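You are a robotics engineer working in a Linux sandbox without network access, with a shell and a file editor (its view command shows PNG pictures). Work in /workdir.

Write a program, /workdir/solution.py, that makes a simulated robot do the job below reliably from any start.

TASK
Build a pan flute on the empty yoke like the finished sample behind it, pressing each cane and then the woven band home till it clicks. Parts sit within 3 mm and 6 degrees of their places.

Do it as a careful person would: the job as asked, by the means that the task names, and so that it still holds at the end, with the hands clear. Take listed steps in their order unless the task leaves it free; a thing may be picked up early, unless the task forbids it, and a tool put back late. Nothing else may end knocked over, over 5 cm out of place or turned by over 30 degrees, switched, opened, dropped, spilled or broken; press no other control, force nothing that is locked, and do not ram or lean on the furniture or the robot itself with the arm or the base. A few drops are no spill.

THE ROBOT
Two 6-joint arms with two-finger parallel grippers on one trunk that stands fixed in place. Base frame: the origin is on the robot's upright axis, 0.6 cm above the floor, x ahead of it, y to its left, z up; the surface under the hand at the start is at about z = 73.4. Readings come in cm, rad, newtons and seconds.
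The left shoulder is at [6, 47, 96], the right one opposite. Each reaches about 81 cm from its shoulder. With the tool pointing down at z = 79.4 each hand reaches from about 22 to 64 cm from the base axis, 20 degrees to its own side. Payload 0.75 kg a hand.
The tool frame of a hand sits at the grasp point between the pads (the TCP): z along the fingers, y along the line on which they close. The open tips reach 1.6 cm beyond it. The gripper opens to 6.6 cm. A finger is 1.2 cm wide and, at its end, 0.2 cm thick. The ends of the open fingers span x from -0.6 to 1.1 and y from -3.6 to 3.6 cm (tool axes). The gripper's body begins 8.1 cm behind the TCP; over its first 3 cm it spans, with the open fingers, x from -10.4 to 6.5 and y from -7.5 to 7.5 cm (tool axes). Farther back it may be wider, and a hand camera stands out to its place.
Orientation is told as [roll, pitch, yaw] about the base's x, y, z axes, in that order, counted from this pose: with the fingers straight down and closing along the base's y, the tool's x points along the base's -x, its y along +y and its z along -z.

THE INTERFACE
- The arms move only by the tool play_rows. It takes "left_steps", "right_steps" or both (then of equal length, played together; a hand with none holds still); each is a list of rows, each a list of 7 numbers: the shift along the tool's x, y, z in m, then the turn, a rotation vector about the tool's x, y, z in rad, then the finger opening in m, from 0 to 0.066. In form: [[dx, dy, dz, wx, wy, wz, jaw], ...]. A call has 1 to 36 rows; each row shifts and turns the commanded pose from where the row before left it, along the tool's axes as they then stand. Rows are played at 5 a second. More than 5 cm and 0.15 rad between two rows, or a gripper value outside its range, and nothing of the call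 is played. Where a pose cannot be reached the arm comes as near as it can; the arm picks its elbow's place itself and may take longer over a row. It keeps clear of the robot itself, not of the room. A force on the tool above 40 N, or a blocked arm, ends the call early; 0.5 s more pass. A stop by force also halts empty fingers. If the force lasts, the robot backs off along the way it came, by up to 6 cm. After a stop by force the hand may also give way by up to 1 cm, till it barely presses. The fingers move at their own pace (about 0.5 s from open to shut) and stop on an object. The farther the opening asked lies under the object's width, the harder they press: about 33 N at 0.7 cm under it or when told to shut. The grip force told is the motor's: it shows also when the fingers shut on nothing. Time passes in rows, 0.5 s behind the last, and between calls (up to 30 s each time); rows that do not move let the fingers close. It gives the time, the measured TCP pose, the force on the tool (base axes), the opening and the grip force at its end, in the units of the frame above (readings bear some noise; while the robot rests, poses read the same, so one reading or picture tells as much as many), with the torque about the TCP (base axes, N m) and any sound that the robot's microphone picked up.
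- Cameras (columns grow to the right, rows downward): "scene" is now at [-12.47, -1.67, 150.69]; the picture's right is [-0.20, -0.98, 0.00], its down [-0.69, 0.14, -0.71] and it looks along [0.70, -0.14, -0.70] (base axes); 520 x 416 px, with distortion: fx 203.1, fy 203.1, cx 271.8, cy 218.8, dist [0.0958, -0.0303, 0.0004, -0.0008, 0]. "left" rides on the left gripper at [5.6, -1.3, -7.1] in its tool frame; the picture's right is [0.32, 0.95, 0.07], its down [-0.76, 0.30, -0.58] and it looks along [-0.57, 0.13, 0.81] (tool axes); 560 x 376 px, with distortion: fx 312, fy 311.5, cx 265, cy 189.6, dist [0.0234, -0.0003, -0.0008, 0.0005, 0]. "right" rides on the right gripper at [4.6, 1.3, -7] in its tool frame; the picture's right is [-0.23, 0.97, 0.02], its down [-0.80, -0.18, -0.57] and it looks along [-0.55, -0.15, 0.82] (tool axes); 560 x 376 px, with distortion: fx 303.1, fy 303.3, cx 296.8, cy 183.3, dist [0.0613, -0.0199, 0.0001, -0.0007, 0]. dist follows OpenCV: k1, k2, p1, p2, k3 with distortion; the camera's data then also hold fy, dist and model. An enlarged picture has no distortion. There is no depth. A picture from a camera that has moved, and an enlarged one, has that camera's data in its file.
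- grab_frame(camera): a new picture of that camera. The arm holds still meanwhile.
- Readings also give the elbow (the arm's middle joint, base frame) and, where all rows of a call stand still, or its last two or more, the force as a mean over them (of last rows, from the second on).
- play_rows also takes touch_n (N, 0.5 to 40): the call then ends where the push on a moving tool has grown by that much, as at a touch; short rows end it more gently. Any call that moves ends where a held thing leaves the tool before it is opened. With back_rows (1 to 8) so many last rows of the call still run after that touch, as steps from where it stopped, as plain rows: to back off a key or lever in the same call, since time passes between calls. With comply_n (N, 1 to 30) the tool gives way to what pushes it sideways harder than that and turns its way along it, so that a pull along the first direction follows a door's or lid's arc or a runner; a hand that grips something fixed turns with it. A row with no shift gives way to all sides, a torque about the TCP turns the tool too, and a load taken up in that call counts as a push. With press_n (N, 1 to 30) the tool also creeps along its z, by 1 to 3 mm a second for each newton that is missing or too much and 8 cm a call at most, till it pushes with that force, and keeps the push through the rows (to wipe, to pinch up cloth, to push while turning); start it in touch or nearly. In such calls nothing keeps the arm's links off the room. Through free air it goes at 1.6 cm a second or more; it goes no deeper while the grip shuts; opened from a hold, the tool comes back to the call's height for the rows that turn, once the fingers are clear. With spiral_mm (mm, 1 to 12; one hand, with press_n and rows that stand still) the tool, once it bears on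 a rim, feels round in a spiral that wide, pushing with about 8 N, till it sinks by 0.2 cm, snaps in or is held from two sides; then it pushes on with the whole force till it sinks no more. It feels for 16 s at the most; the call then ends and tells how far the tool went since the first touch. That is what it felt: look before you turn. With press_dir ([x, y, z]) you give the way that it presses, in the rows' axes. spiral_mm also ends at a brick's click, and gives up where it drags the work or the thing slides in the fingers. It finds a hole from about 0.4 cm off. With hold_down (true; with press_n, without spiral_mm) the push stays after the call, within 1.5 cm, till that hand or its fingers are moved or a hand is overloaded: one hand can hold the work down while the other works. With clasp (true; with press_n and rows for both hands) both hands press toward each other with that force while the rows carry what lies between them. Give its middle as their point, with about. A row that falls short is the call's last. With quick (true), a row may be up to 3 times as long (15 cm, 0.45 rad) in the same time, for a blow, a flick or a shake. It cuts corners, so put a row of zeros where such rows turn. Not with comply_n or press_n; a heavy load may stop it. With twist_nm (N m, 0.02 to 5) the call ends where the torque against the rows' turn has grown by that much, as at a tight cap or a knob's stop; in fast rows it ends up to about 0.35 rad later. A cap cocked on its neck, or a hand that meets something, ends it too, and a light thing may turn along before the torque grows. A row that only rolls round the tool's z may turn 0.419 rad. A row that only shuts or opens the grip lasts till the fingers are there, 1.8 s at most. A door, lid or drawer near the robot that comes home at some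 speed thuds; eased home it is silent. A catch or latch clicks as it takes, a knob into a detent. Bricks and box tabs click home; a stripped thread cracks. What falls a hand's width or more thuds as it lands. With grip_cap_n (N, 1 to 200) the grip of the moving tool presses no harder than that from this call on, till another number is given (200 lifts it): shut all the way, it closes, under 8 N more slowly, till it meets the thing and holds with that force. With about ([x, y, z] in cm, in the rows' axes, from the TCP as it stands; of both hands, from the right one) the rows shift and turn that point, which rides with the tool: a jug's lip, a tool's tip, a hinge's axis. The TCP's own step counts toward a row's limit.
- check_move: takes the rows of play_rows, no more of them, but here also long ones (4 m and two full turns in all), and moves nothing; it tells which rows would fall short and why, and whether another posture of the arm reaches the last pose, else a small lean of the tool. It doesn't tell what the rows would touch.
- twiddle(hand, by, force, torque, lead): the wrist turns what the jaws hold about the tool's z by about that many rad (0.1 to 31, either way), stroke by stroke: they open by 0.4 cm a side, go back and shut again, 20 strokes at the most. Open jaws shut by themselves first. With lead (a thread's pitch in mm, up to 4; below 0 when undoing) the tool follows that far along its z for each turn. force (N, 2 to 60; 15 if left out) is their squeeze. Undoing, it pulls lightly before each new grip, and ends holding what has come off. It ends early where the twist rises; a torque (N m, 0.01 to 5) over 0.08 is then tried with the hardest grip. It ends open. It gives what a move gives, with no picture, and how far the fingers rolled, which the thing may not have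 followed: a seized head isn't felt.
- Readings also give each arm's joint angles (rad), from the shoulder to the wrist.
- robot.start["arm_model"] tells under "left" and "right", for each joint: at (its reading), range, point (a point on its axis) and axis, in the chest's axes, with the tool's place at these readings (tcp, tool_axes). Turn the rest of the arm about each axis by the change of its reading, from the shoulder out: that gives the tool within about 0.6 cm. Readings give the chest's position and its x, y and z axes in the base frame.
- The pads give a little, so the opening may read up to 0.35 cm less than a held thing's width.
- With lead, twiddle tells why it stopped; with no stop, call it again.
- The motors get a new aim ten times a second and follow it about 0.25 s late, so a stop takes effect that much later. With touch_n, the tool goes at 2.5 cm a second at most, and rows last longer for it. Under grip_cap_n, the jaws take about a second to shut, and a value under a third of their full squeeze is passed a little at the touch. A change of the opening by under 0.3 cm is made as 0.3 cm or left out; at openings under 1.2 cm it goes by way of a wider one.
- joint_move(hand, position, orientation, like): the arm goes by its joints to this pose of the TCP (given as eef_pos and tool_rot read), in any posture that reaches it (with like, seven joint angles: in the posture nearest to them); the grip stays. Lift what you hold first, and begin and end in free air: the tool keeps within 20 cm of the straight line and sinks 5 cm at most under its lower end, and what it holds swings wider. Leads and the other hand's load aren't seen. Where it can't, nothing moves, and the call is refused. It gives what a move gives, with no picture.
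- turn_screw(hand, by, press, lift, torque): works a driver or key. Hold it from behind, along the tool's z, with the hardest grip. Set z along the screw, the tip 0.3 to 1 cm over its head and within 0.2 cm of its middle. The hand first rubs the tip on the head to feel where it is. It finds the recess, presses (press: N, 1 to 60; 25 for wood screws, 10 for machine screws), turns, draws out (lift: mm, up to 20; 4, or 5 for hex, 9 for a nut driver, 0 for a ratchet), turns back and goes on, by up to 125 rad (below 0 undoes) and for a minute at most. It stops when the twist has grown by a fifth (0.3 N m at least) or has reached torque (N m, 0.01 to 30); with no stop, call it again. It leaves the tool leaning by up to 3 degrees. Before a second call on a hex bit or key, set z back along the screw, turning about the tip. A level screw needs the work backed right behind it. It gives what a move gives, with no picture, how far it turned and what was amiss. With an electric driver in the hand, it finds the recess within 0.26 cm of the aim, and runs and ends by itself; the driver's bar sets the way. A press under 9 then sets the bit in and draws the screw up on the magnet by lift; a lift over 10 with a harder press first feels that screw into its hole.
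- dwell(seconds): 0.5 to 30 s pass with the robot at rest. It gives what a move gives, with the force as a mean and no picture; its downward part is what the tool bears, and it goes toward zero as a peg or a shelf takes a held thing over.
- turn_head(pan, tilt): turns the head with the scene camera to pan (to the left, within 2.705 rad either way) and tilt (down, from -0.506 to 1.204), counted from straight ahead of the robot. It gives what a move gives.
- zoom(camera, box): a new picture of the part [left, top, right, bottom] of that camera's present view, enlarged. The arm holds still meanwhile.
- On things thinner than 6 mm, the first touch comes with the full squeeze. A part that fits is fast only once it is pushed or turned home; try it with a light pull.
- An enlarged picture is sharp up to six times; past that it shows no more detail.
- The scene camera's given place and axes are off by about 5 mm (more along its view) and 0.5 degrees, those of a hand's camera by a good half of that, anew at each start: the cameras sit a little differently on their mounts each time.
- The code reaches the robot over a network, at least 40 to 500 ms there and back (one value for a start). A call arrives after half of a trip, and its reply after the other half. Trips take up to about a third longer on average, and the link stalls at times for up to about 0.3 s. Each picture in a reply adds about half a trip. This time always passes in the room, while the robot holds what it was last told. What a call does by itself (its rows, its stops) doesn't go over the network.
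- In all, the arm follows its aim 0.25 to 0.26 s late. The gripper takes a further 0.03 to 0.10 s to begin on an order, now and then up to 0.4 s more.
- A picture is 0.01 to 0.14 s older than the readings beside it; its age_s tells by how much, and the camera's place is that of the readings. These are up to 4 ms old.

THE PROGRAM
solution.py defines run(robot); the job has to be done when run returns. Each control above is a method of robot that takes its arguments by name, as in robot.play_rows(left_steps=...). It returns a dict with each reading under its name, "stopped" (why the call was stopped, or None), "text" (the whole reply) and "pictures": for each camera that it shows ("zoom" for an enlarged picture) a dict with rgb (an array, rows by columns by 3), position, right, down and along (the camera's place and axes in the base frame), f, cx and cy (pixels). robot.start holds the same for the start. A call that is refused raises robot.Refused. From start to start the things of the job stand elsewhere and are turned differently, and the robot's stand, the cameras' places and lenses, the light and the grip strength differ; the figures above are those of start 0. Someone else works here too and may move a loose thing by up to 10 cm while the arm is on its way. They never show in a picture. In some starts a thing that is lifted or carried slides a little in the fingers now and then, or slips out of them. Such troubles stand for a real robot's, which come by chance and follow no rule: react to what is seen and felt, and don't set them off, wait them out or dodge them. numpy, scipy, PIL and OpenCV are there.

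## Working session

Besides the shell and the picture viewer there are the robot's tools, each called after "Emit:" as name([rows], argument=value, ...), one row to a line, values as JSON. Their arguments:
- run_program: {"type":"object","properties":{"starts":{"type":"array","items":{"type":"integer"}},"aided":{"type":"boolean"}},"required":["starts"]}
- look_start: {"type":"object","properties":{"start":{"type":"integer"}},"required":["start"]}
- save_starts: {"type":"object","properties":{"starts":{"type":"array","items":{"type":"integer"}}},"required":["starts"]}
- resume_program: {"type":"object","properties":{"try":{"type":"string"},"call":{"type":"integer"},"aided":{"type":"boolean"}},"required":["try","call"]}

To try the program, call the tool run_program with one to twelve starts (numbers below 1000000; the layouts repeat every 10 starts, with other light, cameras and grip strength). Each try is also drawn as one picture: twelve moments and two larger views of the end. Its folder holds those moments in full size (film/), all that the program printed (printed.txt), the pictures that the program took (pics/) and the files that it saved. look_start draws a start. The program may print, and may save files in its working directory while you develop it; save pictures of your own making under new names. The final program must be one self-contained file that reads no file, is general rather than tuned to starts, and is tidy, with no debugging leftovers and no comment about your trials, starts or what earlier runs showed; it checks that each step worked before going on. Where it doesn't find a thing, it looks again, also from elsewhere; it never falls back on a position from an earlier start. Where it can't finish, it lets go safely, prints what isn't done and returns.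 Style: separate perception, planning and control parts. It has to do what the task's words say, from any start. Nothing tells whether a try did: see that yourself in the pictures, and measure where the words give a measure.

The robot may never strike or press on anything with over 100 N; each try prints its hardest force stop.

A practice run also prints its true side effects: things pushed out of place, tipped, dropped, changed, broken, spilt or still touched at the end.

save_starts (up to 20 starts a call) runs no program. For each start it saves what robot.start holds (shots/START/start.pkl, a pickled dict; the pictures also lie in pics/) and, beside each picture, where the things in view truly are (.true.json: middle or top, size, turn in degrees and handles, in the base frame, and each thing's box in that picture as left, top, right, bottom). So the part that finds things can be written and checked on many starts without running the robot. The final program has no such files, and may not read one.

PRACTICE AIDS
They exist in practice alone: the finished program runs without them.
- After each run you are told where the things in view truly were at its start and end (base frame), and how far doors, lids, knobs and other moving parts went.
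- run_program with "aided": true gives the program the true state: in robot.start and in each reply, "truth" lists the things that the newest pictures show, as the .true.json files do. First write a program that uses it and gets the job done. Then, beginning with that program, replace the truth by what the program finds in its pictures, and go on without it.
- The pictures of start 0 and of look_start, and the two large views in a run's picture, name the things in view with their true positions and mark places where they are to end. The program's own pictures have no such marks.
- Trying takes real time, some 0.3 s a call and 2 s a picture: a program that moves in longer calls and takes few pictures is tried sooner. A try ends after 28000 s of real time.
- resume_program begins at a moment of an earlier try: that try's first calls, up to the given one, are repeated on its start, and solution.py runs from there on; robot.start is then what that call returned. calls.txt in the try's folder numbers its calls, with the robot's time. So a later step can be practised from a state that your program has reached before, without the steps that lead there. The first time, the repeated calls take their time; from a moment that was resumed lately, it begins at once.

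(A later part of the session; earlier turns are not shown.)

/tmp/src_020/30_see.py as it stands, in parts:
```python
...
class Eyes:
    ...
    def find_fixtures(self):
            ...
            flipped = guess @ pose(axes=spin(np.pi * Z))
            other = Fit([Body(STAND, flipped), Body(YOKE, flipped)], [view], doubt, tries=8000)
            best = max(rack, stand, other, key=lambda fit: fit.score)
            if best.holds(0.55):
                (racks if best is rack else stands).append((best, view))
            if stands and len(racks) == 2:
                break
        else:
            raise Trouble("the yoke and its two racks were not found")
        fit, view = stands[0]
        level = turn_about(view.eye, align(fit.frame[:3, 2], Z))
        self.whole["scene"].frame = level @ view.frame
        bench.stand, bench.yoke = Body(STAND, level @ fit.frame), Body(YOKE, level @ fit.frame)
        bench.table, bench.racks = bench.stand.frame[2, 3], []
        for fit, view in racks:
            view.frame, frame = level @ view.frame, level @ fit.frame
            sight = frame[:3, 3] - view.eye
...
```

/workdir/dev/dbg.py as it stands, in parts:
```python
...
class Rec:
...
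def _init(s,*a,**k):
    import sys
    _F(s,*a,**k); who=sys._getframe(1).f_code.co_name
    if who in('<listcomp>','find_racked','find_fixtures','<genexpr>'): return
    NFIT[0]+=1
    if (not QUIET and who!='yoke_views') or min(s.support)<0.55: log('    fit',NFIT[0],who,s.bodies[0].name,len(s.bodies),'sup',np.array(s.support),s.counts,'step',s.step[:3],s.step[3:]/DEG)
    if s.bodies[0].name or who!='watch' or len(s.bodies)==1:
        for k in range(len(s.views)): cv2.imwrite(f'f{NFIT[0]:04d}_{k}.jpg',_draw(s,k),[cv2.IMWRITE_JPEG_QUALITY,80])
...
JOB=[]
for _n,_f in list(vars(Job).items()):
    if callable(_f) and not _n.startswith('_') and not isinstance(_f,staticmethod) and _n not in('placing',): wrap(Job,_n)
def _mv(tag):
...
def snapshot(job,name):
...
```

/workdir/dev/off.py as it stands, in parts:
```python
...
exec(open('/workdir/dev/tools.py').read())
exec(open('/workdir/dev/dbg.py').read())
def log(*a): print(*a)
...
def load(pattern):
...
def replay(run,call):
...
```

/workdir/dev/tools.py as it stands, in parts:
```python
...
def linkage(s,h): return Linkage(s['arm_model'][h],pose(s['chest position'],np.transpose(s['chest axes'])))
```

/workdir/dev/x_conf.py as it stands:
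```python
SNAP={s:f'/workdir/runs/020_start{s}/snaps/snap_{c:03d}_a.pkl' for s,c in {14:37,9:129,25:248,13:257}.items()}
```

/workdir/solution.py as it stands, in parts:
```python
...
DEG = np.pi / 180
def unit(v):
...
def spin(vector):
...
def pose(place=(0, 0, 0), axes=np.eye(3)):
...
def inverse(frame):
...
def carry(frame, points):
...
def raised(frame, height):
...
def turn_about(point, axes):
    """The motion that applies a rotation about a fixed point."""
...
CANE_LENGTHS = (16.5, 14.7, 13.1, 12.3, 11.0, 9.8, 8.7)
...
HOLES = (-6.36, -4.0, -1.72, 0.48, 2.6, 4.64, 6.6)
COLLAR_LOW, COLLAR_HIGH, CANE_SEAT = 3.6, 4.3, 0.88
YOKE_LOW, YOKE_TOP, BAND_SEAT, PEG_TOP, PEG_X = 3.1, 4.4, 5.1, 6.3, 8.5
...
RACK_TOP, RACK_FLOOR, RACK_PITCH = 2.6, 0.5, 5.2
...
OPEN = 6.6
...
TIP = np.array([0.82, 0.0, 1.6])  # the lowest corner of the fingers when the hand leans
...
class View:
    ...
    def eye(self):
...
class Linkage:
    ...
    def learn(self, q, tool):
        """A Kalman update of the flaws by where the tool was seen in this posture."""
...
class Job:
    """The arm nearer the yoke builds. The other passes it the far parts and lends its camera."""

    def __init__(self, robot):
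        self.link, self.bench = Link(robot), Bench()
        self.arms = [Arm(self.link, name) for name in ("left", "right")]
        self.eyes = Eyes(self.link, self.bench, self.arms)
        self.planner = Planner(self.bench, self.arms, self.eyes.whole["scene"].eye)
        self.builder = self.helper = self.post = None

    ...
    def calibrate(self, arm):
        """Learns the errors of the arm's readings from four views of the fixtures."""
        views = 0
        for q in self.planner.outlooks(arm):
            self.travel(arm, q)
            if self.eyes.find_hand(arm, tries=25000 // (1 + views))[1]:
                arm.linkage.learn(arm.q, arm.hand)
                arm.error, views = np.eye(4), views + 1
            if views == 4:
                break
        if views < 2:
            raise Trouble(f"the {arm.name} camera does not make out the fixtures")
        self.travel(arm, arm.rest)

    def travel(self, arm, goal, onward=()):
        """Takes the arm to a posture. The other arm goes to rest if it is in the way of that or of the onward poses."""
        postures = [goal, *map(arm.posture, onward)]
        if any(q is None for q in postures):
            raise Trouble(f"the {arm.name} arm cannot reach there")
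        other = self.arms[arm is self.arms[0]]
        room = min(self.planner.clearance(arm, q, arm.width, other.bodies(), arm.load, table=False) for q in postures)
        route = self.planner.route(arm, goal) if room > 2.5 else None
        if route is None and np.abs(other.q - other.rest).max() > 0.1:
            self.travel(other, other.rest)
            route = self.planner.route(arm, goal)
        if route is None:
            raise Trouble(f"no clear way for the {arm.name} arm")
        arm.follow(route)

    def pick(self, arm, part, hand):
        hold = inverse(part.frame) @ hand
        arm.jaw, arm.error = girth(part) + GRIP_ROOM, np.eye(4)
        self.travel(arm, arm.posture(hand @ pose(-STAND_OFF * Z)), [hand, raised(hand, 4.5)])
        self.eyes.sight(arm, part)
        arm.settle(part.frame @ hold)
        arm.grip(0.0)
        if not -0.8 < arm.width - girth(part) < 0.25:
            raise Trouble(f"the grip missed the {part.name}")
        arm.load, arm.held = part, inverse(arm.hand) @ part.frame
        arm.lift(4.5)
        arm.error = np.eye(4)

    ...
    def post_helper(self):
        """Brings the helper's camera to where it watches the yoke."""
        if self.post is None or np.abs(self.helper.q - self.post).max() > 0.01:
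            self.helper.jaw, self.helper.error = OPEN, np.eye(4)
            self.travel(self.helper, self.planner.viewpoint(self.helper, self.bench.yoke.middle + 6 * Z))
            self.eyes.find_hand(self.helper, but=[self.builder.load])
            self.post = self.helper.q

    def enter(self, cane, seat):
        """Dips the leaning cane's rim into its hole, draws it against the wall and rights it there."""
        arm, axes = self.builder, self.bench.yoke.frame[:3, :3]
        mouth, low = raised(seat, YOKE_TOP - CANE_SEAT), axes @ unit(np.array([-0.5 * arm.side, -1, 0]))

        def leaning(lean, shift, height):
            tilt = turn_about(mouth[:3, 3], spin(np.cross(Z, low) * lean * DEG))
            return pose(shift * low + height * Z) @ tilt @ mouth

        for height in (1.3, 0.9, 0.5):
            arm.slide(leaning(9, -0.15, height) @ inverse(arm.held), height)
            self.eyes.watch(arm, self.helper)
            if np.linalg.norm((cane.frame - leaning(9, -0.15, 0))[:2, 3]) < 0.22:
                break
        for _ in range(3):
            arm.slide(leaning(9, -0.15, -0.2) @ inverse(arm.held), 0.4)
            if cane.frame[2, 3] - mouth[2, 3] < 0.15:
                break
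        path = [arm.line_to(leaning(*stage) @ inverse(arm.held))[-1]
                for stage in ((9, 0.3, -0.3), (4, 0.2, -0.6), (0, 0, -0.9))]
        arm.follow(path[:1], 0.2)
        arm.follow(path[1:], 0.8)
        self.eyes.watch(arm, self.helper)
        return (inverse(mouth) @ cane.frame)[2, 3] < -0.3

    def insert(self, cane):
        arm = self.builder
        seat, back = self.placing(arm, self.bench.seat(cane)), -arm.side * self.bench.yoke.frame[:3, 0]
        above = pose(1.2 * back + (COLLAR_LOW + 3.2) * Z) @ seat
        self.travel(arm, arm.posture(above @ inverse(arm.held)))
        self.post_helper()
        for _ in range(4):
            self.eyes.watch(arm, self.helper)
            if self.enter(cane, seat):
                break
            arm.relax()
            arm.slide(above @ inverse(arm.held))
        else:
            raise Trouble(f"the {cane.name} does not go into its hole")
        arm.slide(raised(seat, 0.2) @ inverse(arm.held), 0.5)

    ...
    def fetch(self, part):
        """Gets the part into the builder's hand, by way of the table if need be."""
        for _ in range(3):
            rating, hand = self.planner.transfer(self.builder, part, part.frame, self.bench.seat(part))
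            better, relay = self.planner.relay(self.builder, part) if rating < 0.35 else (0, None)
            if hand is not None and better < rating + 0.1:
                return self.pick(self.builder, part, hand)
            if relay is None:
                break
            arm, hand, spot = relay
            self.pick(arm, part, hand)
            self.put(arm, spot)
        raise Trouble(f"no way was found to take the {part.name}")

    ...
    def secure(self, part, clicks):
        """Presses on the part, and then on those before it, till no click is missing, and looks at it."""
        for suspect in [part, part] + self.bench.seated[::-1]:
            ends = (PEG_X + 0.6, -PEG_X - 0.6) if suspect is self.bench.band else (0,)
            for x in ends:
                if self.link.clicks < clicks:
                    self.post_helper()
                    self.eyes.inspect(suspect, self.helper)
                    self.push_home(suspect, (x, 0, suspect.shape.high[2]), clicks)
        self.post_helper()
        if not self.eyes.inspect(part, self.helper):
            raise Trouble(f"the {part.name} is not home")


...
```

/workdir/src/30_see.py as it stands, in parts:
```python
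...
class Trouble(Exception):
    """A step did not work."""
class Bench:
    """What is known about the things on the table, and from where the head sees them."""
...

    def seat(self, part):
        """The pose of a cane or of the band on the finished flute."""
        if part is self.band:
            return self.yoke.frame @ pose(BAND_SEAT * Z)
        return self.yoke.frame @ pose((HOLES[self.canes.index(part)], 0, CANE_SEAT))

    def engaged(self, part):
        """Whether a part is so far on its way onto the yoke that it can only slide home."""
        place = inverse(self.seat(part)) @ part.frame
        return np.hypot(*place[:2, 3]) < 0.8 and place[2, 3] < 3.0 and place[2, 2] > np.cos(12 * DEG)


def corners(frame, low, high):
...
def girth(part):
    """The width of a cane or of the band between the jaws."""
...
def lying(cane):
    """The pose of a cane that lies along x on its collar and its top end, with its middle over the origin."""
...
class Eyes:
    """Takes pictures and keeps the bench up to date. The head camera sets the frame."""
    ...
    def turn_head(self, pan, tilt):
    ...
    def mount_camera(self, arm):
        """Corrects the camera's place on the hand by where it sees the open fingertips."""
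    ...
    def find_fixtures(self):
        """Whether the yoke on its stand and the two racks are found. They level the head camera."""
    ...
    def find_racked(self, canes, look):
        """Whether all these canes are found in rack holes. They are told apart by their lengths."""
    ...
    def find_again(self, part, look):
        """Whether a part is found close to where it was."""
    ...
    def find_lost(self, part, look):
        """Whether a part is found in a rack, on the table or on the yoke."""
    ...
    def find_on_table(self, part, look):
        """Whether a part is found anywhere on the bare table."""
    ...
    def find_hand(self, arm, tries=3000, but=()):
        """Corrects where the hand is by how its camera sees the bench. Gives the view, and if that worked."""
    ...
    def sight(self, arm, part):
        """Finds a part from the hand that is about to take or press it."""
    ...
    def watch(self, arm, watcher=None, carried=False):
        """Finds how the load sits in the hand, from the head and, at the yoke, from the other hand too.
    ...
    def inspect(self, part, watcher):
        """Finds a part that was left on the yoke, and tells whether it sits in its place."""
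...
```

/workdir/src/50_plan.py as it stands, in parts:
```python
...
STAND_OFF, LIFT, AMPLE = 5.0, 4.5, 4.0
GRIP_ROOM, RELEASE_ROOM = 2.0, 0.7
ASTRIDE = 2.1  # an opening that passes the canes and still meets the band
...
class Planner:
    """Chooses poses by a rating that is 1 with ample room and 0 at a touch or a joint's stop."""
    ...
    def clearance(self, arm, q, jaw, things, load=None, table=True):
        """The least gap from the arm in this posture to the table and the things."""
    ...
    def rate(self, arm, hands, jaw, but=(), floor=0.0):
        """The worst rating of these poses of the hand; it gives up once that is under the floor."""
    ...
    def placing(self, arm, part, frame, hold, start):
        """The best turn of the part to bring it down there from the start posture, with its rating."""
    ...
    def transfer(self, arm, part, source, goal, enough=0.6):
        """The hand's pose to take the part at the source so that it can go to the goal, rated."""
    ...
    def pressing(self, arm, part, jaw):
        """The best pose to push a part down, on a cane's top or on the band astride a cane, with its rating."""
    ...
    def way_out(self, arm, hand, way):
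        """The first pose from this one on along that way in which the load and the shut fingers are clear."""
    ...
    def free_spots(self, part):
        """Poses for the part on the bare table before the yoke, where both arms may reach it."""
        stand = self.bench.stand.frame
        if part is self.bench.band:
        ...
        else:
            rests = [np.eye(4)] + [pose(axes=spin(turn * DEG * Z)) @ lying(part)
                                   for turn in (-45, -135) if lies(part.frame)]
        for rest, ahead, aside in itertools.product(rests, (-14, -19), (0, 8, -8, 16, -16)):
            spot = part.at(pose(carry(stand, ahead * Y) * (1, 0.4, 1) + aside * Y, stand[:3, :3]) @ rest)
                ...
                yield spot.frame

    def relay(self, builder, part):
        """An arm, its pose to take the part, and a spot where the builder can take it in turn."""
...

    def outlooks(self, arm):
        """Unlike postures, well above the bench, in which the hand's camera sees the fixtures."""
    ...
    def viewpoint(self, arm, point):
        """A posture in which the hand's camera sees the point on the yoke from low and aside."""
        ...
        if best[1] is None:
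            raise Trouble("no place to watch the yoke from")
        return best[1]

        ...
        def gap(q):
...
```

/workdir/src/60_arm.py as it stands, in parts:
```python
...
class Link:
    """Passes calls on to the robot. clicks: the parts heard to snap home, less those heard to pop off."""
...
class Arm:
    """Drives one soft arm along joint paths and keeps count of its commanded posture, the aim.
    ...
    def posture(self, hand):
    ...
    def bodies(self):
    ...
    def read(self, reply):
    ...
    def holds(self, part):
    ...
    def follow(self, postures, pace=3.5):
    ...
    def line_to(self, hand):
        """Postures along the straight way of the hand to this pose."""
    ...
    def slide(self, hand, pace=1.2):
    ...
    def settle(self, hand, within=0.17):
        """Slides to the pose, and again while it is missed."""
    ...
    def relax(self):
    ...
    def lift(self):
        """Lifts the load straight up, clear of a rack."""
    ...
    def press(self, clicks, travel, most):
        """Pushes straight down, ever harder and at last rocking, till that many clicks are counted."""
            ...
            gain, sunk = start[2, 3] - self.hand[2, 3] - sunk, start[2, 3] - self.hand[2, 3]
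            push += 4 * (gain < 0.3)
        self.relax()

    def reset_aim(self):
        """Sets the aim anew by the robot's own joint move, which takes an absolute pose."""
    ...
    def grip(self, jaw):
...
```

```bash
cd /workdir && cat > dev/ed.py <<'EOF'
def sub(f,a,b):
    f='/workdir/'+f; s=open(f).read(); assert s.count(a)==1,(f,a,s.count(a)); open(f,'w').write(s.replace(a,b))
def between(f,a,b,new):
    f='/workdir/'+f; s=open(f).read(); i=s.index(a); j=s.index(b,i) if b else len(s); open(f,'w').write(s[:i]+new+s[j:])
EOF
cat > src/70_job.py <<'EOF'
# ======================================================================================
# Control: the job
# ======================================================================================

ATTEMPTS = 7


class Job:
    """The arm nearer the yoke builds. The other passes it the far parts and lends its camera."""

    def __init__(self, robot):
        self.link, self.bench = Link(robot), Bench()
        self.arms = [Arm(self.link, name) for name in ("left", "right")]
        self.eyes, self.planner = Eyes(self.link, self.bench, self.arms), Planner(self.bench, self.arms)
        self.builder = self.helper = self.post = None

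    def build(self):
        self.persist(self.survey)
        for arm in self.arms:
            self.persist(self.calibrate, arm)
        for part in self.bench.canes[::-self.builder.side] + [self.bench.band]:
            self.persist(self.mount, part)

    def persist(self, step, *arguments):
        """Does a step, and after a mishap recovers and does it anew."""
        for attempt in range(1, ATTEMPTS + 1):
            try:
                if attempt > 1:
                    self.recover()
                return step(*arguments)
            except Trouble as trouble:
                if attempt == ATTEMPTS:
                    raise
                print(f"Trying again, as {trouble}.")

    def recover(self):
        """Parks the arms, and forgets the places of the parts that are no longer seen there."""
        self.park()
        for part in self.bench.loose():
            if part.frame is not None and not self.eyes.find_again(part, self.eyes.from_head):
                part.frame = None

    def park(self):
        """Empties the hands and takes the arms to rest."""
        for arm in sorted(self.arms, key=lambda arm: arm.load is not None):
            arm.relax()
            if arm.load and not self.bench.bears(arm.load):
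                self.back_off(arm, Z)
                self.put(arm, self.planner.set_aside(arm))
            else:
                self.release(arm)
        for arm in self.arms:
            arm.error = np.eye(4)
            self.travel(arm, arm.rest)
            arm.reset_aim()

    # ---- Getting to know the bench and the arms

    def survey(self):
        for arm in self.arms:
            arm.follow([arm.q - (0, 0.1, 0, 0, 0, 0), arm.rest])
            arm.reset_aim()
            self.eyes.mount_camera(arm)
        pans = [0.0, 0.3, -0.3]
        while not self.eyes.find_fixtures():
            if not pans:
                raise Trouble("the yoke and its two racks were not found")
            self.eyes.turn_head(pans.pop(), 0.9)
        self.eyes.find_racked(self.bench.canes, self.eyes.from_head)
        self.eyes.find_on_table(self.bench.band, self.eyes.from_head)
        self.builder, self.helper = sorted(
            self.arms, key=lambda arm: np.linalg.norm(arm.linkage.shoulder - self.bench.yoke.middle))

    def calibrate(self, arm):
        """Learns the errors of the arm's readings from four views of the fixtures."""
        views = 0
        for q in self.planner.outlooks(arm):
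            self.travel(arm, q)
            if self.eyes.find_hand(arm, tries=25000 // (1 + views))[1]:
                arm.linkage.learn(arm.q, arm.hand)
                arm.error, views = np.eye(4), views + 1
            if views == 4:
                break
        if views < 2:
            raise Trouble(f"the {arm.name} camera does not make out the fixtures")
        self.travel(arm, arm.rest)

    def looks(self):
        """Ways to look over the bench: from the head, then from each hand in several postures."""
        yield self.eyes.from_head
        for arm in (self.builder, self.helper):
            arm.jaw = OPEN
            for q in self.planner.outlooks(arm):
                self.travel(arm, q)
                if self.eyes.find_hand(arm)[1]:
                    yield functools.partial(self.eyes.from_hand, arm)
            self.travel(arm, arm.rest)

    def locate(self, part):
        if part.frame is None and not any(self.eyes.find_lost(part, look) for look in self.looks()):
            raise Trouble(f"the {part.name} was not found")

    # ---- Moving, taking and letting go

    def travel(self, arm, goal, onward=()):
        """Takes the arm to a posture. The other goes to rest if it is in the way of that or of the onward poses."""
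        postures = [goal, *map(arm.posture, onward)]
        if any(q is None for q in postures):
            raise Trouble(f"the {arm.name} arm cannot reach there")
        other = self.arms[arm is self.arms[0]]
        room = min(self.planner.clearance(arm, q, arm.width, other.bodies(), arm.load, table=False) for q in postures)
        route = self.planner.route(arm, goal) if room > 2.5 else None
        if route is None and np.abs(other.q - other.rest).max() > 0.1:
            self.travel(other, other.rest)
            route = self.planner.route(arm, goal)
        if route is None:
            raise Trouble(f"there is no clear way for the {arm.name} arm")
        arm.follow(route)

    def back_off(self, arm, way):
        hand = self.planner.way_out(arm, arm.hand, way)
        if not np.allclose(hand, arm.hand):
            arm.slide(hand)

    def pick(self, arm, part, hand):
        hold = inverse(part.frame) @ hand
        arm.jaw, arm.error = girth(part) + GRIP_ROOM, np.eye(4)
        self.travel(arm, arm.posture(hand @ pose(-STAND_OFF * Z)), [hand, raised(hand, LIFT)])
        self.eyes.sight(arm, part)
        arm.settle(part.frame @ hold)
        arm.grip(0.0)
        if not arm.holds(part):
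            raise Trouble(f"the grip missed the {part.name}")
        arm.load, arm.held = part, inverse(arm.hand) @ part.frame
        arm.lift()
        arm.error = np.eye(4)

    def release(self, arm):
        arm.load = None
        arm.grip(arm.width + RELEASE_ROOM + 0.15)
        self.back_off(arm, -arm.hand[:3, 2])

    def bring(self, arm, goal, shift, watcher=None):
        """Carries the load to the goal shifted so, and sees that it can still go there. Gives the goal as turned."""
        part = arm.load
        goal = self.planner.placing(arm, part, goal, inverse(arm.held), arm.q)[1]
        if goal is None:
            raise Trouble(f"the {part.name} cannot be placed by this grip")
        self.travel(arm, arm.posture(pose(shift) @ goal @ inverse(arm.held)))
        if watcher:
            self.post_helper()
        self.eyes.watch(arm, watcher, carried=True)
        if self.planner.rate(arm, [raised(goal, 1.0) @ inverse(arm.held)], arm.width, [part]) < -0.2:
            raise Trouble(f"the {part.name} has slid too far in the grip")
        return goal

    def put(self, arm, spot):
        """Lowers the load onto the table in short steps, till the hand falls behind them."""
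        hand = self.bring(arm, spot, 2.5 * Z) @ inverse(arm.held)
        for height in np.arange(0.6, -1.6, -0.3):
            arm.slide(raised(hand, height))
            if height < 0.5 and arm.hand[2, 3] - hand[2, 3] - height > 0.22:
                return self.release(arm)
        raise Trouble("the table was not felt")

    def fetch(self, part):
        """Gets the part into the builder's hand, by way of the table if need be."""
        for _ in range(3):
            rating, hand = self.planner.transfer(self.builder, part, part.frame, self.bench.seat(part))
            better, relay = self.planner.relay(self.builder, part) if rating < 0.35 else (0, None)
            if hand is not None and better < rating + 0.1:
                return self.pick(self.builder, part, hand)
            if relay is None:
                break
            arm, hand, spot = relay
            self.pick(arm, part, hand)
            self.put(arm, spot)
        raise Trouble(f"no way was found to take the {part.name}")

    # ---- Building

    def post_helper(self):
        """Brings the helper's camera to where it watches the yoke."""
        if self.post is None or np.abs(self.helper.q - self.post).max() > 0.01:
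            self.helper.jaw, self.helper.error = OPEN, np.eye(4)
            self.travel(self.helper, self.planner.viewpoint(self.helper, self.bench.yoke.middle + 6 * Z))
            self.eyes.find_hand(self.helper, but=[self.builder.load])
            self.post = self.helper.q

    def enter(self, cane, seat):
        """Dips the leaning cane's rim into its hole, draws it against the wall and rights it there."""
        arm, axes = self.builder, self.bench.yoke.frame[:3, :3]
        mouth, low = raised(seat, YOKE_TOP - CANE_SEAT), axes @ unit(np.array([-0.5 * arm.side, -1, 0]))

        def leaning(lean, shift, height):
            tilt = turn_about(mouth[:3, 3], spin(np.cross(Z, low) * lean * DEG))
            return pose(shift * low + height * Z) @ tilt @ mouth

        for height in (1.3, 0.9, 0.5):
            arm.slide(leaning(9, -0.15, height) @ inverse(arm.held), height)
            self.eyes.watch(arm, self.helper)
            if np.linalg.norm((cane.frame - leaning(9, -0.15, 0))[:2, 3]) < 0.22:
                break
        for _ in range(3):
            arm.slide(leaning(9, -0.15, -0.2) @ inverse(arm.held), 0.4)
            if cane.frame[2, 3] - mouth[2, 3] < 0.15:
                break
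        path = [arm.line_to(leaning(*stage) @ inverse(arm.held))[-1]
                for stage in ((9, 0.3, -0.3), (4, 0.2, -0.6), (0, 0, -0.9))]
        arm.follow(path[:1], 0.2)
        arm.follow(path[1:], 0.8)
        self.eyes.watch(arm, self.helper)
        return (inverse(mouth) @ cane.frame)[2, 3] < -0.3

    def insert(self, cane, clicks):
        arm = self.builder
        above = (COLLAR_LOW + 3.2) * Z - 1.2 * arm.side * self.bench.yoke.axis
        seat = self.bring(arm, self.bench.seat(cane), above, self.helper)
        for _ in range(4):
            if self.enter(cane, seat):
                break
            arm.relax()
            arm.slide(pose(above) @ seat @ inverse(arm.held))
            self.eyes.watch(arm, self.helper)
        else:
            raise Trouble(f"the {cane.name} does not go into its hole")
        arm.slide(raised(seat, 0.2) @ inverse(arm.held), 0.5)
        if self.bench.gap(cane) < 0.7:
            arm.press(clicks, 1.0, 21)

    def start_band(self, band, seat):
        """Lines the band up over the two longest canes, and tells whether it went onto them."""
        arm, top = self.builder, CANE_SEAT + CANE_LENGTHS[0] - BAND_SEAT
        for height in (1.2, 0.9, 0.6, 0.4):
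            arm.slide(raised(seat, top + height) @ inverse(arm.held), 0.5)
            self.eyes.watch(arm, self.helper)
            if np.linalg.norm(carry(band.frame - seat, HOLES[0] * X)[:2]) < 0.15:
                break
        for height in (top - 1.2, top - 3.0):
            arm.slide(raised(seat, height) @ inverse(arm.held), 0.3)
            self.eyes.watch(arm, self.helper)
            if carry(band.frame - seat, HOLES[0] * X)[2] > height + 0.7:
                return False
        return True

    def thread(self, band, clicks):
        arm = self.builder
        seat = self.bring(arm, self.bench.seat(band), (CANE_SEAT + CANE_LENGTHS[0] + 2.5 - BAND_SEAT) * Z, self.helper)
        if not any(self.start_band(band, seat) for _ in range(4)):
            raise Trouble("the band does not go over the canes")
        for height in np.linspace(self.bench.gap(band), 0.1, 6)[1:]:
            arm.slide(raised(seat, height) @ inverse(arm.held), 0.3)
            if self.bench.gap(band) > height + 0.9:
                break
        arm.press(clicks, self.bench.gap(band) + 0.7, 21)

    def push_home(self, part, clicks):
        """Presses on top of a part with the fingertips."""
        jaw, room = (ASTRIDE, 1.5) if part is self.bench.band else (0.0, 0.0)
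        for arm in (self.builder, self.helper):
            hand = self.planner.pressing(arm, part, jaw + room)[1]
            if hand is not None:
                break
        else:
            return
        hold, clear = inverse(part.frame) @ hand, self.planner.way_out(arm, raised(hand, 2.5), -hand[:3, 2])
        arm.grip(jaw + room)
        self.travel(arm, arm.posture(clear), [hand])
        self.eyes.sight(arm, part)
        arm.settle(raised(part.frame @ hold, 0.6))
        arm.jaw = jaw
        arm.slide(raised(part.frame @ hold, -0.1), 0.2)
        arm.press(clicks, self.bench.gap(part) + 0.9, 37)
        arm.jaw = jaw + room
        arm.relax()
        arm.slide(clear)

    def mount(self, part):
        clicks = len(self.bench.seated) + 1
        for loose in self.bench.loose():
            self.locate(loose)
        if not self.bench.engaged(part):
            self.fetch(part)
            self.link.clicks = min(self.link.clicks, clicks - 1)
            (self.thread if part is self.bench.band else self.insert)(part, clicks)
            self.builder.relax()
            self.release(self.builder)
        self.secure(part, clicks)
        self.bench.seated.append(part)

    def secure(self, part, clicks):
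        """Presses on the part, and then on those before it, till no click is missing, and looks at it."""
        for suspect in [part, part] + self.bench.seated[::-1]:
            if self.link.clicks < clicks:
                self.post_helper()
                self.eyes.inspect(suspect, self.helper)
                self.push_home(suspect, clicks)
        self.post_helper()
        if not self.eyes.inspect(part, self.helper) or self.link.clicks < clicks:
            raise Trouble(f"the {part.name} is not home")


def run(robot):
    job = Job(robot)
    for stage in (job.build, job.park):
        try:
            stage()
        except Trouble as trouble:
            print(f"Giving up, as {trouble}.")
    missing = ", ".join(part.name for part in job.bench.loose())
    print(f"Not pressed home: {missing}." if missing else "The pan flute is built.")
EOF
python3 - <<'EOF'
exec(open('/workdir/dev/ed.py').read())
f='src/30_see.py'
sub(f,'''    def seat(self, part):''','''    def loose(self):
        return [part for part in (*self.canes, self.band) if part not in self.seated]

    def seat(self, part):''')
sub(f,'''    def engaged(self, part):''','''    def gap(self, part):
        """How high a part is over its seat."""
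        return part.frame[2, 3] - self.seat(part)[2, 3]

    def bears(self, part):
        """Whether a part would stay where it is without the hand."""
        return self.engaged(part) or part.corners[:, 2].min() < self.table + RACK_FLOOR + 0.6

    def engaged(self, part):''')
f='src/50_plan.py'
between(f,"            rests = [np.eye(4)] +","        for rest, ahead",'''            rests = [np.eye(4)] + [pose(axes=spin(turn * DEG * Z)) @ lying(part) for turn in (-45, -135)]
''')
sub(f,'''    def relay(self''','''    def set_aside(self, arm):
        """A free spot where the load can be put down by the present grip."""
        for spot in self.free_spots(arm.load):
            if self.placing(arm, arm.load, spot, inverse(arm.held), arm.q)[0] > 0.1:
                return spot
        raise Trouble(f"there is no place to put the {arm.load.name} down")

    def relay(self''')
sub(f,'"no place to watch the yoke from"','"there is no place to watch the yoke from"')
sub('src/60_arm.py','''            push += 4 * (gain < 0.3)
        self.relax()
''','''            push += 4 * (gain < 0.3)
''')
sub('dev/dbg.py',"and _n not in('placing',)","and _n not in('persist','locate','looks','back_off')")
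sub('dev/dbg.py',"'find_racked','find_fixtures'","'find_racked','find_fixtures','_fixtures'")
EOF
cat > dev/t_all.py <<'EOF'
_run=run; _J=Job.__init__; _M=Job.mount; _T=Trouble.__init__
def _ji(s,r): _J(s,r); JOB[:]=[s]
def _m(s,p): snapshot(s,p.name.split()[0]); return _M(s,p)
def _ti(s,*a): _T(s,*a); log('TROUBLE',*a)
Job.__init__=_ji; Job.mount=_m; Trouble.__init__=_ti
def run(robot):
    try: _run(Rec(robot))
    except Exception: log(traceback.format_exc()[-900:]); print(traceback.format_exc()[-200:])
    log('cpu',time.process_time(),'clicks',JOB[0].link.clicks)
EOF
cat src/*.py dev/dbg.py dev/t_all.py > solution.py && python3 -c "exec(open('/workdir/solution.py').read())" && rm -rf snaps dbg.txt
cat > /tmp/a.py <<'EOF'
exec(open('/workdir/dev/off.py').read())
for run in ('020_start10','020_start7'):
    job=load(run+'/snaps/snap*_a.pkl') if '10' in run else replay(run,446); b=job.bench; b.head=job.eyes.whole['scene'].eye
    b.band.frame=b.seat(b.band)
    for arm in job.arms:
        r,h=job.planner.pressing(arm,b.band,3.6)
        if h is not None: print(arm.name,r,carry(inverse(b.band.frame)@h,TIP),np.arccos(-h[2,2])/DEG,(job.planner.way_out(arm,raised(h,2.5),-h[:3,2])-h)[:3,3])
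job.eyes.link.robot.last={}
print(job.eyes.inspect(b.band,job.helper))
EOF
python3 /tmp/a.py
```

```text
right 0.8962100458816176 [0.48 0.   1.6 ] 60.000000000000135 [-0.02 -5.2   5.5 ]
right 0.9041504655525907 [ 0.48 -0.    1.6 ] 60.000000000000036 [ 0.14 -5.19  5.5 ]
   INSPECT band True [-0.52  0.14  1.18] tilt [-0.03  0.25] f 2 clicks 7 []
True
```

```bash
cd /workdir && python3 - <<'EOF'
exec(open('/workdir/dev/ed.py').read())
sub('src/70_job.py','''        arm.jaw = jaw + room
        arm.relax()
''','''        arm.relax()
        arm.jaw = jaw + room
''')
EOF
cat src/*.py dev/dbg.py dev/t_all.py > solution.py; df -h /workdir | tail -1; du -sh runs
```

```text
/dev/vda        252G  4.7G   77G   6% /
2.7G	runs
```

Emit:
run_program(starts=[100,101,102,103,104,105,106,107,108,109,115,119])

```text
start 100: the program ran to its end; ended at 692 s after 360 calls; force stops 0; side effects: none; picture: runs/023_start100/film.png
truly, at the start (base frame, cm): red-banded cane middle [52.4, 9.4, 82.3], turned -91.0 degrees; orange-banded cane middle [52.5, 19.8, 81.4], turned -91.0 degrees; yellow-banded cane middle [52.0, -36.8, 80.6], turned -91.0 degrees; green-banded cane middle [51.9, -42.0, 80.2], turned -91.0 degrees; teal-banded cane middle [52.5, 14.6, 79.5], turned -91.0 degrees; blue-banded cane middle [51.9, -47.2, 78.9], turned -91.0 degrees; purple-banded cane middle [52.4, 4.2, 78.4], turned -91.0 degrees; woven band middle [34.4, -28.9, 74.3], turned 87.0 degrees; flute yoke middle [51.2, -15.0, 78.2], turned -91.0 degrees; comb frame middle [56.2, 88.4, 79.3], turned -91.0 degrees; crown board middle [38.6, 96.1, 74.7], turned -91.0 degrees; foundation frame middle [56.3, 93.4, 79.3], turned -91.0 degrees; comb frame middle [56.4, 98.4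, 79.3], turned -91.0 degrees
truly, at the end (base frame, cm): red-banded cane middle [51.2, -8.6, 82.7], turned -62.0 degrees; orange-banded cane middle [51.2, -11.0, 81.8], turned 15.0 degrees; yellow-banded cane middle [51.2, -13.3, 81.0], turned 73.0 degrees; green-banded cane middle [51.1, -15.5, 80.6], turned 74.0 degrees; teal-banded cane middle [51.1, -17.6, 79.9], turned -105.0 degrees; blue-banded cane middle [51.1, -19.6, 79.3], turned 89.0 degrees; purple-banded cane middle [51.1, -21.6, 78.8], turned -18.0 degrees; woven band middle [51.1, -15.0, 79.7], turned -91.0 degrees; flute yoke middle [51.1, -15.0, 78.2], turned -91.0 degrees
The pan flute is built.

start 101: the program ran to its end; ended at 1422 s after 823 calls; force stops 0; side effects: none; picture: runs/023_start101/film.png
truly, at the start (base frame, cm): red-banded cane middle [54.2, -40.6, 82.2], turned -89.0 degrees; orange-banded cane middle [53.0, 10.8, 81.3], turned -89.0 degrees; yellow-banded cane middle [52.7, 21.2, 80.5], turned -89.0 degrees; green-banded cane middle [54.1, -35.4, 80.1], turned -89.0 degrees; teal-banded cane middle [53.1, 5.6, 79.4], turned -89.0 degrees; blue-banded cane middle [52.9, 16.0, 78.8], turned -89.0 degrees; purple-banded cane middle [54.3, -45.8, 78.3], turned -89.0 degrees; woven band middle [41.9, -25.1, 74.2], turned -70.0 degrees; flute yoke middle [52.6, -13.6, 78.1], turned -89.0 degrees; comb frame middle [54.1, 90.0, 79.2], turned -89.0 degrees; foundation frame middle [54.0, 95.0, 79.2], turned -89.0 degrees; crown board middle [36.2, 97.0, 74.6], turned -89.0 degrees; comb frame middle [53.9, 100.0, 79.2], turned -89.0 degrees
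truly, at the end (base frame, cm): red-banded cane middle [51.8, -7.6, 83.6], turned -100.0 degrees; orange-banded cane middle [51.9, -9.9, 82.5], turned -70.0 degrees; yellow-banded cane middle [52.1, -12.1, 81.6], turned 14.0 degrees; green-banded cane middle [52.2, -14.3, 81.0], turned 79.0 degrees; teal-banded cane middle [52.4, -16.3, 80.2], turned -14.0 degrees; blue-banded cane middle [52.5, -18.3, 79.5], turned 23.0 degrees; purple-banded cane middle [52.6, -20.3, 78.8], turned -125.0 degrees; woven band middle [38.7, -5.4, 74.2], turned -89.0 degrees
Trying again, as the purple cane does not go into its hole.
Trying again, as the band does not go over the canes.
Trying again, as the right arm cannot reach there.
Trying again, as the band is not where it was.
Trying again, as the band does not go over the canes.
Trying again, as the right arm cannot reach there.
Trying again, as the right arm cannot reach there.
Giving up, as the right arm cannot reach there.
Not pressed home: band.

start 102: the program ran to its end; ended at 1276 s after 673 calls; force stops 0; side effects: none; picture: runs/023_start102/film.png
truly, at the start (base frame, cm): red-banded cane middle [53.9, 7.0, 82.7], turned -88.0 degrees; orange-banded cane middle [55.8, -44.3, 81.8], turned -88.0 degrees; yellow-banded cane middle [53.5, 17.4, 81.0], turned -88.0 degrees; green-banded cane middle [54.1, 1.8, 80.6], turned -88.0 degrees; teal-banded cane middle [55.6, -39.1, 80.0], turned -88.0 degrees; blue-banded cane middle [56.0, -49.5, 79.4], turned -88.0 degrees; purple-banded cane middle [53.7, 12.2, 78.8], turned -88.0 degrees; woven band middle [35.0, -27.3, 74.8], turned -77.0 degrees; comb frame middle [54.0, 86.2, 79.8], turned -88.0 degrees; crown board middle [36.1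, 93.1, 75.2], turned -88.0 degrees; foundation frame middle [53.8, 91.2, 79.8], turned -88.0 degrees; flute yoke middle [53.8, -17.4, 78.7], turned -88.0 degrees; comb frame middle [53.6, 96.2, 79.8], turned -88.0 degrees
truly, at the end (base frame, cm): red-banded cane middle [53.6, -11.0, 83.1], turned 163.0 degrees; orange-banded cane middle [53.7, -13.3, 82.2], turned -95.0 degrees; yellow-banded cane middle [53.8, -15.6, 81.4], turned 47.0 degrees; green-banded cane middle [53.8, -17.8, 81.0], turned -11.0 degrees; teal-banded cane middle [53.9, -19.9, 80.4], turned 78.0 degrees; blue-banded cane middle [54.0, -22.0, 79.8], turned -82.0 degrees; purple-banded cane middle [54.1, -23.9, 79.2], turned 21.0 degrees; woven band middle [39.8, -7.6, 74.8], turned -88.0 degrees; flute yoke middle [53.8, -17.3, 78.7], turned -88.0 degrees
Trying again, as the band is not where it was.
Trying again, as the band does not go over the canes.
Trying again, as the band does not go over the canes.
Trying again, as the band does not go over the canes.
Trying again, as the band does not go over the canes.
Trying again, as the band does not go over the canes.
Giving up, as the band does not go over the canes.
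Not pressed home: band.

start 103: the program ran to its end; ended at 1047 s after 468 calls; force stops 0; side effects: none; picture: runs/023_start103/film.png
truly, at the start (base frame, cm): red-banded cane middle [59.1, -24.5, 82.1], turned -90.0 degrees; orange-banded cane middle [58.9, 21.7, 81.2], turned -90.0 degrees; yellow-banded cane middle [58.8, 32.1, 80.4], turned -90.0 degrees; green-banded cane middle [59.1, -29.7, 80.0], turned -90.0 degrees; teal-banded cane middle [58.9, 16.5, 79.4], turned -90.0 degrees; blue-banded cane middle [58.8, 26.9, 78.8], turned -90.0 degrees; purple-banded cane middle [59.2, -34.9, 78.2], turned -90.0 degrees; woven band middle [47.4, -28.7, 74.2], turned -90.0 degrees
truly, at the end (base frame, cm): red-banded cane middle [57.9, 3.6, 82.5], turned 18.0 degrees; orange-banded cane middle [57.9, 1.2, 81.6], turned -93.0 degrees; yellow-banded cane middle [57.9, -1.0, 80.8], turned -128.0 degrees; green-banded cane middle [57.9, -3.2, 80.4], turned 40.0 degrees; teal-banded cane middle [58.0, -5.4, 79.8], turned -113.0 degrees; blue-banded cane middle [58.0, -7.4, 79.2], turned -117.0 degrees; purple-banded cane middle [58.0, -9.4, 78.6], turned -92.0 degrees; woven band middle [57.9, -2.8, 79.5], turned -90.0 degrees
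The pan flute is built.

start 104: the program ran to its end; ended at 1079 s after 460 calls; force stops 0; side effects: none; picture: runs/023_start104/film.png
truly, at the start (base frame, cm): red-banded cane middle [56.6, -26.5, 83.7], turned -89.0 degrees; orange-banded cane middle [55.8, 24.9, 82.8], turned -89.0 degrees; yellow-banded cane middle [56.7, -31.7, 82.0], turned -89.0 degrees; green-banded cane middle [55.9, 14.5, 81.6], turned -89.0 degrees; teal-banded cane middle [55.8, 19.7, 80.9], turned -89.0 degrees; blue-banded cane middle [56.7, -36.9, 80.3], turned -89.0 degrees; purple-banded cane middle [55.7, 30.1, 79.8], turned -89.0 degrees; woven band middle [45.6, -17.7, 75.7], turned -53.0 degrees; comb frame middle [57.6, 98.8, 80.7], turned -89.0 degrees; foundation frame middle [57.5, 103.8, 80.7], turned -89.0 degrees; crown board middle [39.8, 106.0, 76.1], turned -89.0 degrees; comb frame middle [57.4, 108.8, 80.7], turned -89.0 degrees
truly, at the end (base frame, cm): red-banded cane middle [55.1, 1.6, 84.1], turned 31.0 degrees; orange-banded cane middle [55.1, -0.8, 83.2], turned 162.0 degrees; yellow-banded cane middle [55.2, -3.1, 82.4], turned 36.0 degrees; green-banded cane middle [55.2, -5.3, 82.0], turned 133.0 degrees; teal-banded cane middle [55.2, -7.4, 81.3], turned 104.0 degrees; blue-banded cane middle [55.3, -9.4, 80.7], turned -76.0 degrees; purple-banded cane middle [55.3, -11.4, 80.2], turned -115.0 degrees; woven band middle [55.2, -4.8, 81.0], turned -89.0 degrees
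The pan flute is built.

start 105: the program ran to its end; ended at 934 s after 425 calls; force stops 0; side effects: none; picture: runs/023_start105/film.png
truly, at the start (base frame, cm): red-banded cane middle [61.5, 30.1, 82.3], turned -90.0 degrees; orange-banded cane middle [61.5, 40.5, 81.4], turned -90.0 degrees; yellow-banded cane middle [61.5, 35.3, 80.6], turned -90.0 degrees; green-banded cane middle [61.5, 45.7, 80.2], turned -90.0 degrees; teal-banded cane middle [61.7, -16.1, 79.6], turned -90.0 degrees; blue-banded cane middle [61.7, -10.9, 79.0], turned -90.0 degrees; purple-banded cane middle [61.7, -21.3, 78.4], turned -90.0 degrees; woven band middle [39.3, -3.1, 74.4], turned -131.0 degrees
truly, at the end (base frame, cm): red-banded cane middle [60.6, 17.2, 82.7], turned 146.0 degrees; orange-banded cane middle [60.6, 14.9, 81.8], turned -106.0 degrees; yellow-banded cane middle [60.6, 12.6, 81.0], turned -172.0 degrees; green-banded cane middle [60.6, 10.4, 80.6], turned -99.0 degrees; teal-banded cane middle [60.6, 8.3, 80.0], turned 158.0 degrees; blue-banded cane middle [60.6, 6.2, 79.4], turned 23.0 degrees; purple-banded cane middle [60.6, 4.3, 78.8], turned -84.0 degrees; woven band middle [60.6, 10.9, 79.7], turned -90.0 degrees
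The pan flute is built.

start 106: the program ran to its end; ended at 847 s after 481 calls; force stops 0; side effects: none; picture: runs/023_start106/film.png
truly, at the start (base frame, cm): red-banded cane middle [57.1, 15.9, 82.1], turned -88.0 degrees; orange-banded cane middle [58.6, -35.5, 81.2], turned -88.0 degrees; yellow-banded cane middle [56.9, 21.1, 80.4], turned -88.0 degrees; green-banded cane middle [58.4, -30.3, 80.0], turned -88.0 degrees; teal-banded cane middle [57.2, 10.7, 79.4], turned -88.0 degrees; blue-banded cane middle [56.8, 26.2, 78.8], turned -86.0 degrees; purple-banded cane middle [58.7, -40.7, 78.2], turned -88.0 degrees; woven band middle [49.7, -28.7, 74.2], turned -102.0 degrees; flute yoke middle [56.8, -8.5, 78.1], turned -88.0 degrees; comb frame middle [57.8, 95.0, 79.2], turned -88.0 degrees; crown board middle [39.9, 102.0, 74.6], turned -88.0 degrees; foundation frame middle [57.6, 100.0, 79.2], turned -88.0 degrees
truly, at the end (base frame, cm): red-banded cane middle [56.5, -2.2, 82.5], turned 178.0 degrees; orange-banded cane middle [56.6, -4.6, 81.6], turned -84.0 degrees; yellow-banded cane middle [56.7, -6.9, 80.8], turned 156.0 degrees; green-banded cane middle [56.7, -9.1, 80.4], turned -85.0 degrees; teal-banded cane middle [56.8, -11.2, 79.8], turned 158.0 degrees; blue-banded cane middle [56.9, -13.2, 79.2], turned 136.0 degrees; purple-banded cane middle [56.9, -15.2, 78.6], turned -75.0 degrees; woven band middle [56.7, -8.6, 79.5], turned -88.0 degrees
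Trying again, as the purple cane has slid too far in the grip.
The pan flute is built.

start 107: the program ran to its end; ended at 941 s after 458 calls; force stops 0; side effects: none; picture: runs/023_start107/film.png
truly, at the start (base frame, cm): red-banded cane middle [54.0, 7.9, 83.5], turned -88.0 degrees; orange-banded cane middle [55.4, -38.3, 82.7], turned -88.0 degrees; yellow-banded cane middle [54.1, 2.7, 81.8], turned -88.0 degrees; green-banded cane middle [55.8, -48.7, 81.4], turned -88.0 degrees; teal-banded cane middle [53.8, 13.1, 80.8], turned -88.0 degrees; blue-banded cane middle [55.6, -43.5, 80.2], turned -88.0 degrees; purple-banded cane middle [53.6, 18.3, 79.6], turned -88.0 degrees; woven band middle [45.4, -26.0, 75.6], turned -88.0 degrees
truly, at the end (base frame, cm): red-banded cane middle [53.5, -10.2, 83.9], turned 151.0 degrees; orange-banded cane middle [53.6, -12.6, 83.0], turned 68.0 degrees; yellow-banded cane middle [53.7, -14.8, 82.2], turned -21.0 degrees; green-banded cane middle [53.7, -17.0, 81.8], turned -72.0 degrees; teal-banded cane middle [53.8, -19.2, 81.2], turned -103.0 degrees; blue-banded cane middle [53.9, -21.2, 80.6], turned 81.0 degrees; purple-banded cane middle [53.9, -23.2, 80.0], turned 18.0 degrees; woven band middle [53.7, -16.6, 80.9], turned -88.0 degrees; flute yoke middle [53.7, -16.6, 79.5], turned -88.0 degrees
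Trying again, as the band is not where it was.
Trying again, as no way was found to take the band.
The pan flute is built.

start 108: the program ran to its end; ended at 776 s after 385 calls; force stops 0; side effects: none; picture: runs/023_start108/film.png
truly, at the start (base frame, cm): red-banded cane middle [57.9, -39.4, 83.5], turned -85.0 degrees; orange-banded cane middle [52.3, 22.1, 82.6], turned -85.0 degrees; yellow-banded cane middle [52.8, 16.9, 81.8], turned -85.0 degrees; green-banded cane middle [57.5, -34.3, 81.4], turned -85.0 degrees; teal-banded cane middle [53.3, 11.7, 80.8], turned -85.0 degrees; blue-banded cane middle [58.4, -44.6, 80.2], turned -85.0 degrees; purple-banded cane middle [53.8, 6.6, 79.6], turned -85.0 degrees; woven band middle [42.4, -23.3, 75.6], turned -110.0 degrees; comb frame middle [49.1, 90.8, 80.6], turned -85.0 degrees; foundation frame middle [48.7, 95.8, 80.6], turned -85.0 degrees; flute yoke middle [54.5, -12.6, 79.5], turned -85.0 degrees; crown board middle [30.8, 96.7, 76.0], turned -85.0 degrees; comb frame middle [48.2, 100.8, 80.6], turned -85.0 degrees
truly, at the end (base frame, cm): red-banded cane middle [53.9, -6.3, 83.9], turned -85.0 degrees; orange-banded cane middle [54.2, -8.6, 83.0], turned -101.0 degrees; yellow-banded cane middle [54.4, -10.9, 82.2], turned -102.0 degrees; green-banded cane middle [54.6, -13.1, 81.8], turned 46.0 degrees; teal-banded cane middle [54.7, -15.2, 81.2], turned 18.0 degrees; blue-banded cane middle [54.9, -17.2, 80.6], turned 76.0 degrees; purple-banded cane middle [55.1, -19.2, 80.0], turned -37.0 degrees; woven band middle [54.5, -12.6, 80.9], turned -85.0 degrees
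The pan flute is built.

start 109: the program ran to its end; ended at 967 s after 444 calls; force stops 0; side effects: none; picture: runs/023_start109/film.png
truly, at the start (base frame, cm): red-banded cane middle [60.4, -27.7, 83.5], turned -87.0 degrees; orange-banded cane middle [57.4, 23.6, 82.6], turned -87.0 degrees; yellow-banded cane middle [60.7, -32.9, 81.8], turned -87.0 degrees; green-banded cane middle [56.8, 34.0, 81.4], turned -87.0 degrees; teal-banded cane middle [57.1, 28.8, 80.8], turned -87.0 degrees; blue-banded cane middle [57.7, 18.4, 80.2], turned -87.0 degrees; purple-banded cane middle [60.1, -22.5, 79.6], turned -87.0 degrees; woven band middle [49.6, -25.1, 75.6], turned -88.0 degrees; flute yoke middle [57.8, -0.8, 79.5], turned -87.0 degrees
truly, at the end (base frame, cm): red-banded cane middle [57.4, 5.6, 83.9], turned 63.0 degrees; orange-banded cane middle [57.6, 3.3, 83.0], turned -82.0 degrees; yellow-banded cane middle [57.7, 1.0, 82.2], turned -46.0 degrees; green-banded cane middle [57.8, -1.2, 81.8], turned -60.0 degrees; teal-banded cane middle [57.9, -3.3, 81.2], turned -153.0 degrees; blue-banded cane middle [58.1, -5.4, 80.6], turned -169.0 degrees; purple-banded cane middle [58.2, -7.3, 80.0], turned 67.0 degrees; woven band middle [57.8, -0.7, 80.9], turned -87.0 degrees
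The pan flute is built.

start 115: the program ran to its end; ended at 1050 s after 456 calls; force stops 0; side effects: none; picture: runs/023_start115/film.png
truly, at the start (base frame, cm): red-banded cane middle [56.6, 15.1, 83.1], turned -90.0 degrees; orange-banded cane middle [56.6, 25.5, 82.2], turned -90.0 degrees; yellow-banded cane middle [56.6, 20.3, 81.3], turned -90.0 degrees; green-banded cane middle [56.5, 30.7, 80.9], turned -90.0 degrees; teal-banded cane middle [56.7, -31.1, 80.3], turned -90.0 degrees; blue-banded cane middle [56.7, -25.9, 79.7], turned -90.0 degrees; purple-banded cane middle [56.7, -36.3, 79.1], turned -90.0 degrees; woven band middle [34.4, -18.1, 75.1], turned -131.0 degrees; flute yoke middle [55.6, -4.1, 79.0], turned -90.0 degrees; comb frame middle [59.4, 99.4, 80.1], turned -90.0 degrees
truly, at the end (base frame, cm): red-banded cane middle [55.6, 2.2, 83.4], turned 111.0 degrees; orange-banded cane middle [55.6, -0.1, 82.5], turned 156.0 degrees; yellow-banded cane middle [55.6, -2.4, 81.7], turned 99.0 degrees; green-banded cane middle [55.6, -4.6, 81.3], turned 95.0 degrees; teal-banded cane middle [55.6, -6.7, 80.7], turned 6.0 degrees; blue-banded cane middle [55.6, -8.8, 80.1], turned 43.0 degrees; purple-banded cane middle [55.6, -10.7, 79.5], turned -93.0 degrees; woven band middle [55.6, -4.1, 80.4], turned -90.0 degrees
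The pan flute is built.

start 119: the program ran to its end; ended at 1110 s after 502 calls; force stops 0; side effects: none; picture: runs/023_start119/film.png
truly, at the start (base frame, cm): red-banded cane middle [60.4, -27.7, 83.3], turned -87.0 degrees; orange-banded cane middle [57.4, 23.6, 82.4], turned -87.0 degrees; yellow-banded cane middle [60.7, -32.9, 81.6], turned -87.0 degrees; green-banded cane middle [56.8, 34.0, 81.2], turned -87.0 degrees; teal-banded cane middle [57.1, 28.8, 80.5], turned -87.0 degrees; blue-banded cane middle [57.7, 18.4, 79.9], turned -87.0 degrees; purple-banded cane middle [60.1, -22.5, 79.4], turned -87.0 degrees; woven band middle [49.6, -25.1, 75.3], turned -88.0 degrees; flute yoke middle [57.8, -0.8, 79.2], turned -87.0 degrees
truly, at the end (base frame, cm): red-banded cane middle [57.4, 5.5, 83.7], turned 24.0 degrees; orange-banded cane middle [57.6, 3.2, 82.8], turned 145.0 degrees; yellow-banded cane middle [57.7, 0.9, 82.0], turned 32.0 degrees; green-banded cane middle [57.8, -1.3, 81.6], turned -150.0 degrees; teal-banded cane middle [57.9, -3.4, 80.9], turned -140.0 degrees; blue-banded cane middle [58.0, -5.5, 80.3], turned -112.0 degrees; purple-banded cane middle [58.1, -7.4, 79.8], turned -78.0 degrees; woven band middle [57.8, -0.8, 80.7], turned -87.0 degrees
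Trying again, as the orange cane has slid too far in the grip.
The pan flute is built.
```

```bash
cd /workdir; cat > dev/lg.sh <<'EOF'
#!/bin/bash
# lg.sh run from to : compact log between call numbers
awk -v a=$2 -v b=$3 '{n=$1; gsub(/[][]/,"",n); if(n+0>=a && n+0<=b) print}' /workdir/runs/$1/dbg.txt | sed -e 's/  */ /g' -e 's/\[ /[/g' -e 's/ \]/]/g' -e 's/\. / /g' -e 's/\.\]/]/g' -e 's/ miss mm//' | cut -c1-${W:-140}
EOF
chmod +x dev/lg.sh; grep -H "TROUBLE\|pop" runs/023_*/dbg.txt | cut -c6-120; grep -n "> insert purple" runs/023_start101/dbg.txt
```

```text
023_start101/dbg.txt:[381] TROUBLE the purple cane does not go into its hole
023_start101/dbg.txt:[478] TROUBLE the band does not go over the canes
023_start101/dbg.txt:[542] TROUBLE the right arm cannot reach there
023_start101/dbg.txt:[562] TROUBLE the band is not where it was
023_start101/dbg.txt:[613] TROUBLE the band does not go over the canes
023_start101/dbg.txt:[674] TROUBLE the right arm cannot reach there
023_start101/dbg.txt:[746] TROUBLE the right arm cannot reach there
023_start101/dbg.txt:[806] TROUBLE the right arm cannot reach there
023_start102/dbg.txt:[313] TROUBLE the band is not where it was
023_start102/dbg.txt:[365] TROUBLE the band does not go over the canes
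023_start102/dbg.txt:[423] TROUBLE the band does not go over the canes
023_start102/dbg.txt:[478] TROUBLE the band does not go over the canes
023_start102/dbg.txt:[539] TROUBLE the band does not go over the canes
023_start102/dbg.txt:[593] TROUBLE the band does not go over the canes
023_start102/dbg.txt:[655] TROUBLE the band does not go over the canes
023_start106/dbg.txt:[352] TROUBLE the purple cane has slid too far in the grip
023_start107/dbg.txt:[379] TROUBLE the band is not where it was
023_start107/dbg.txt:[388] TROUBLE no way was found to take the band
023_start119/dbg.txt:[98] TROUBLE the orange cane has slid too far in the grip
430:[324] > insert purple cane  t=616
549:[407] > insert purple cane  t=743
```

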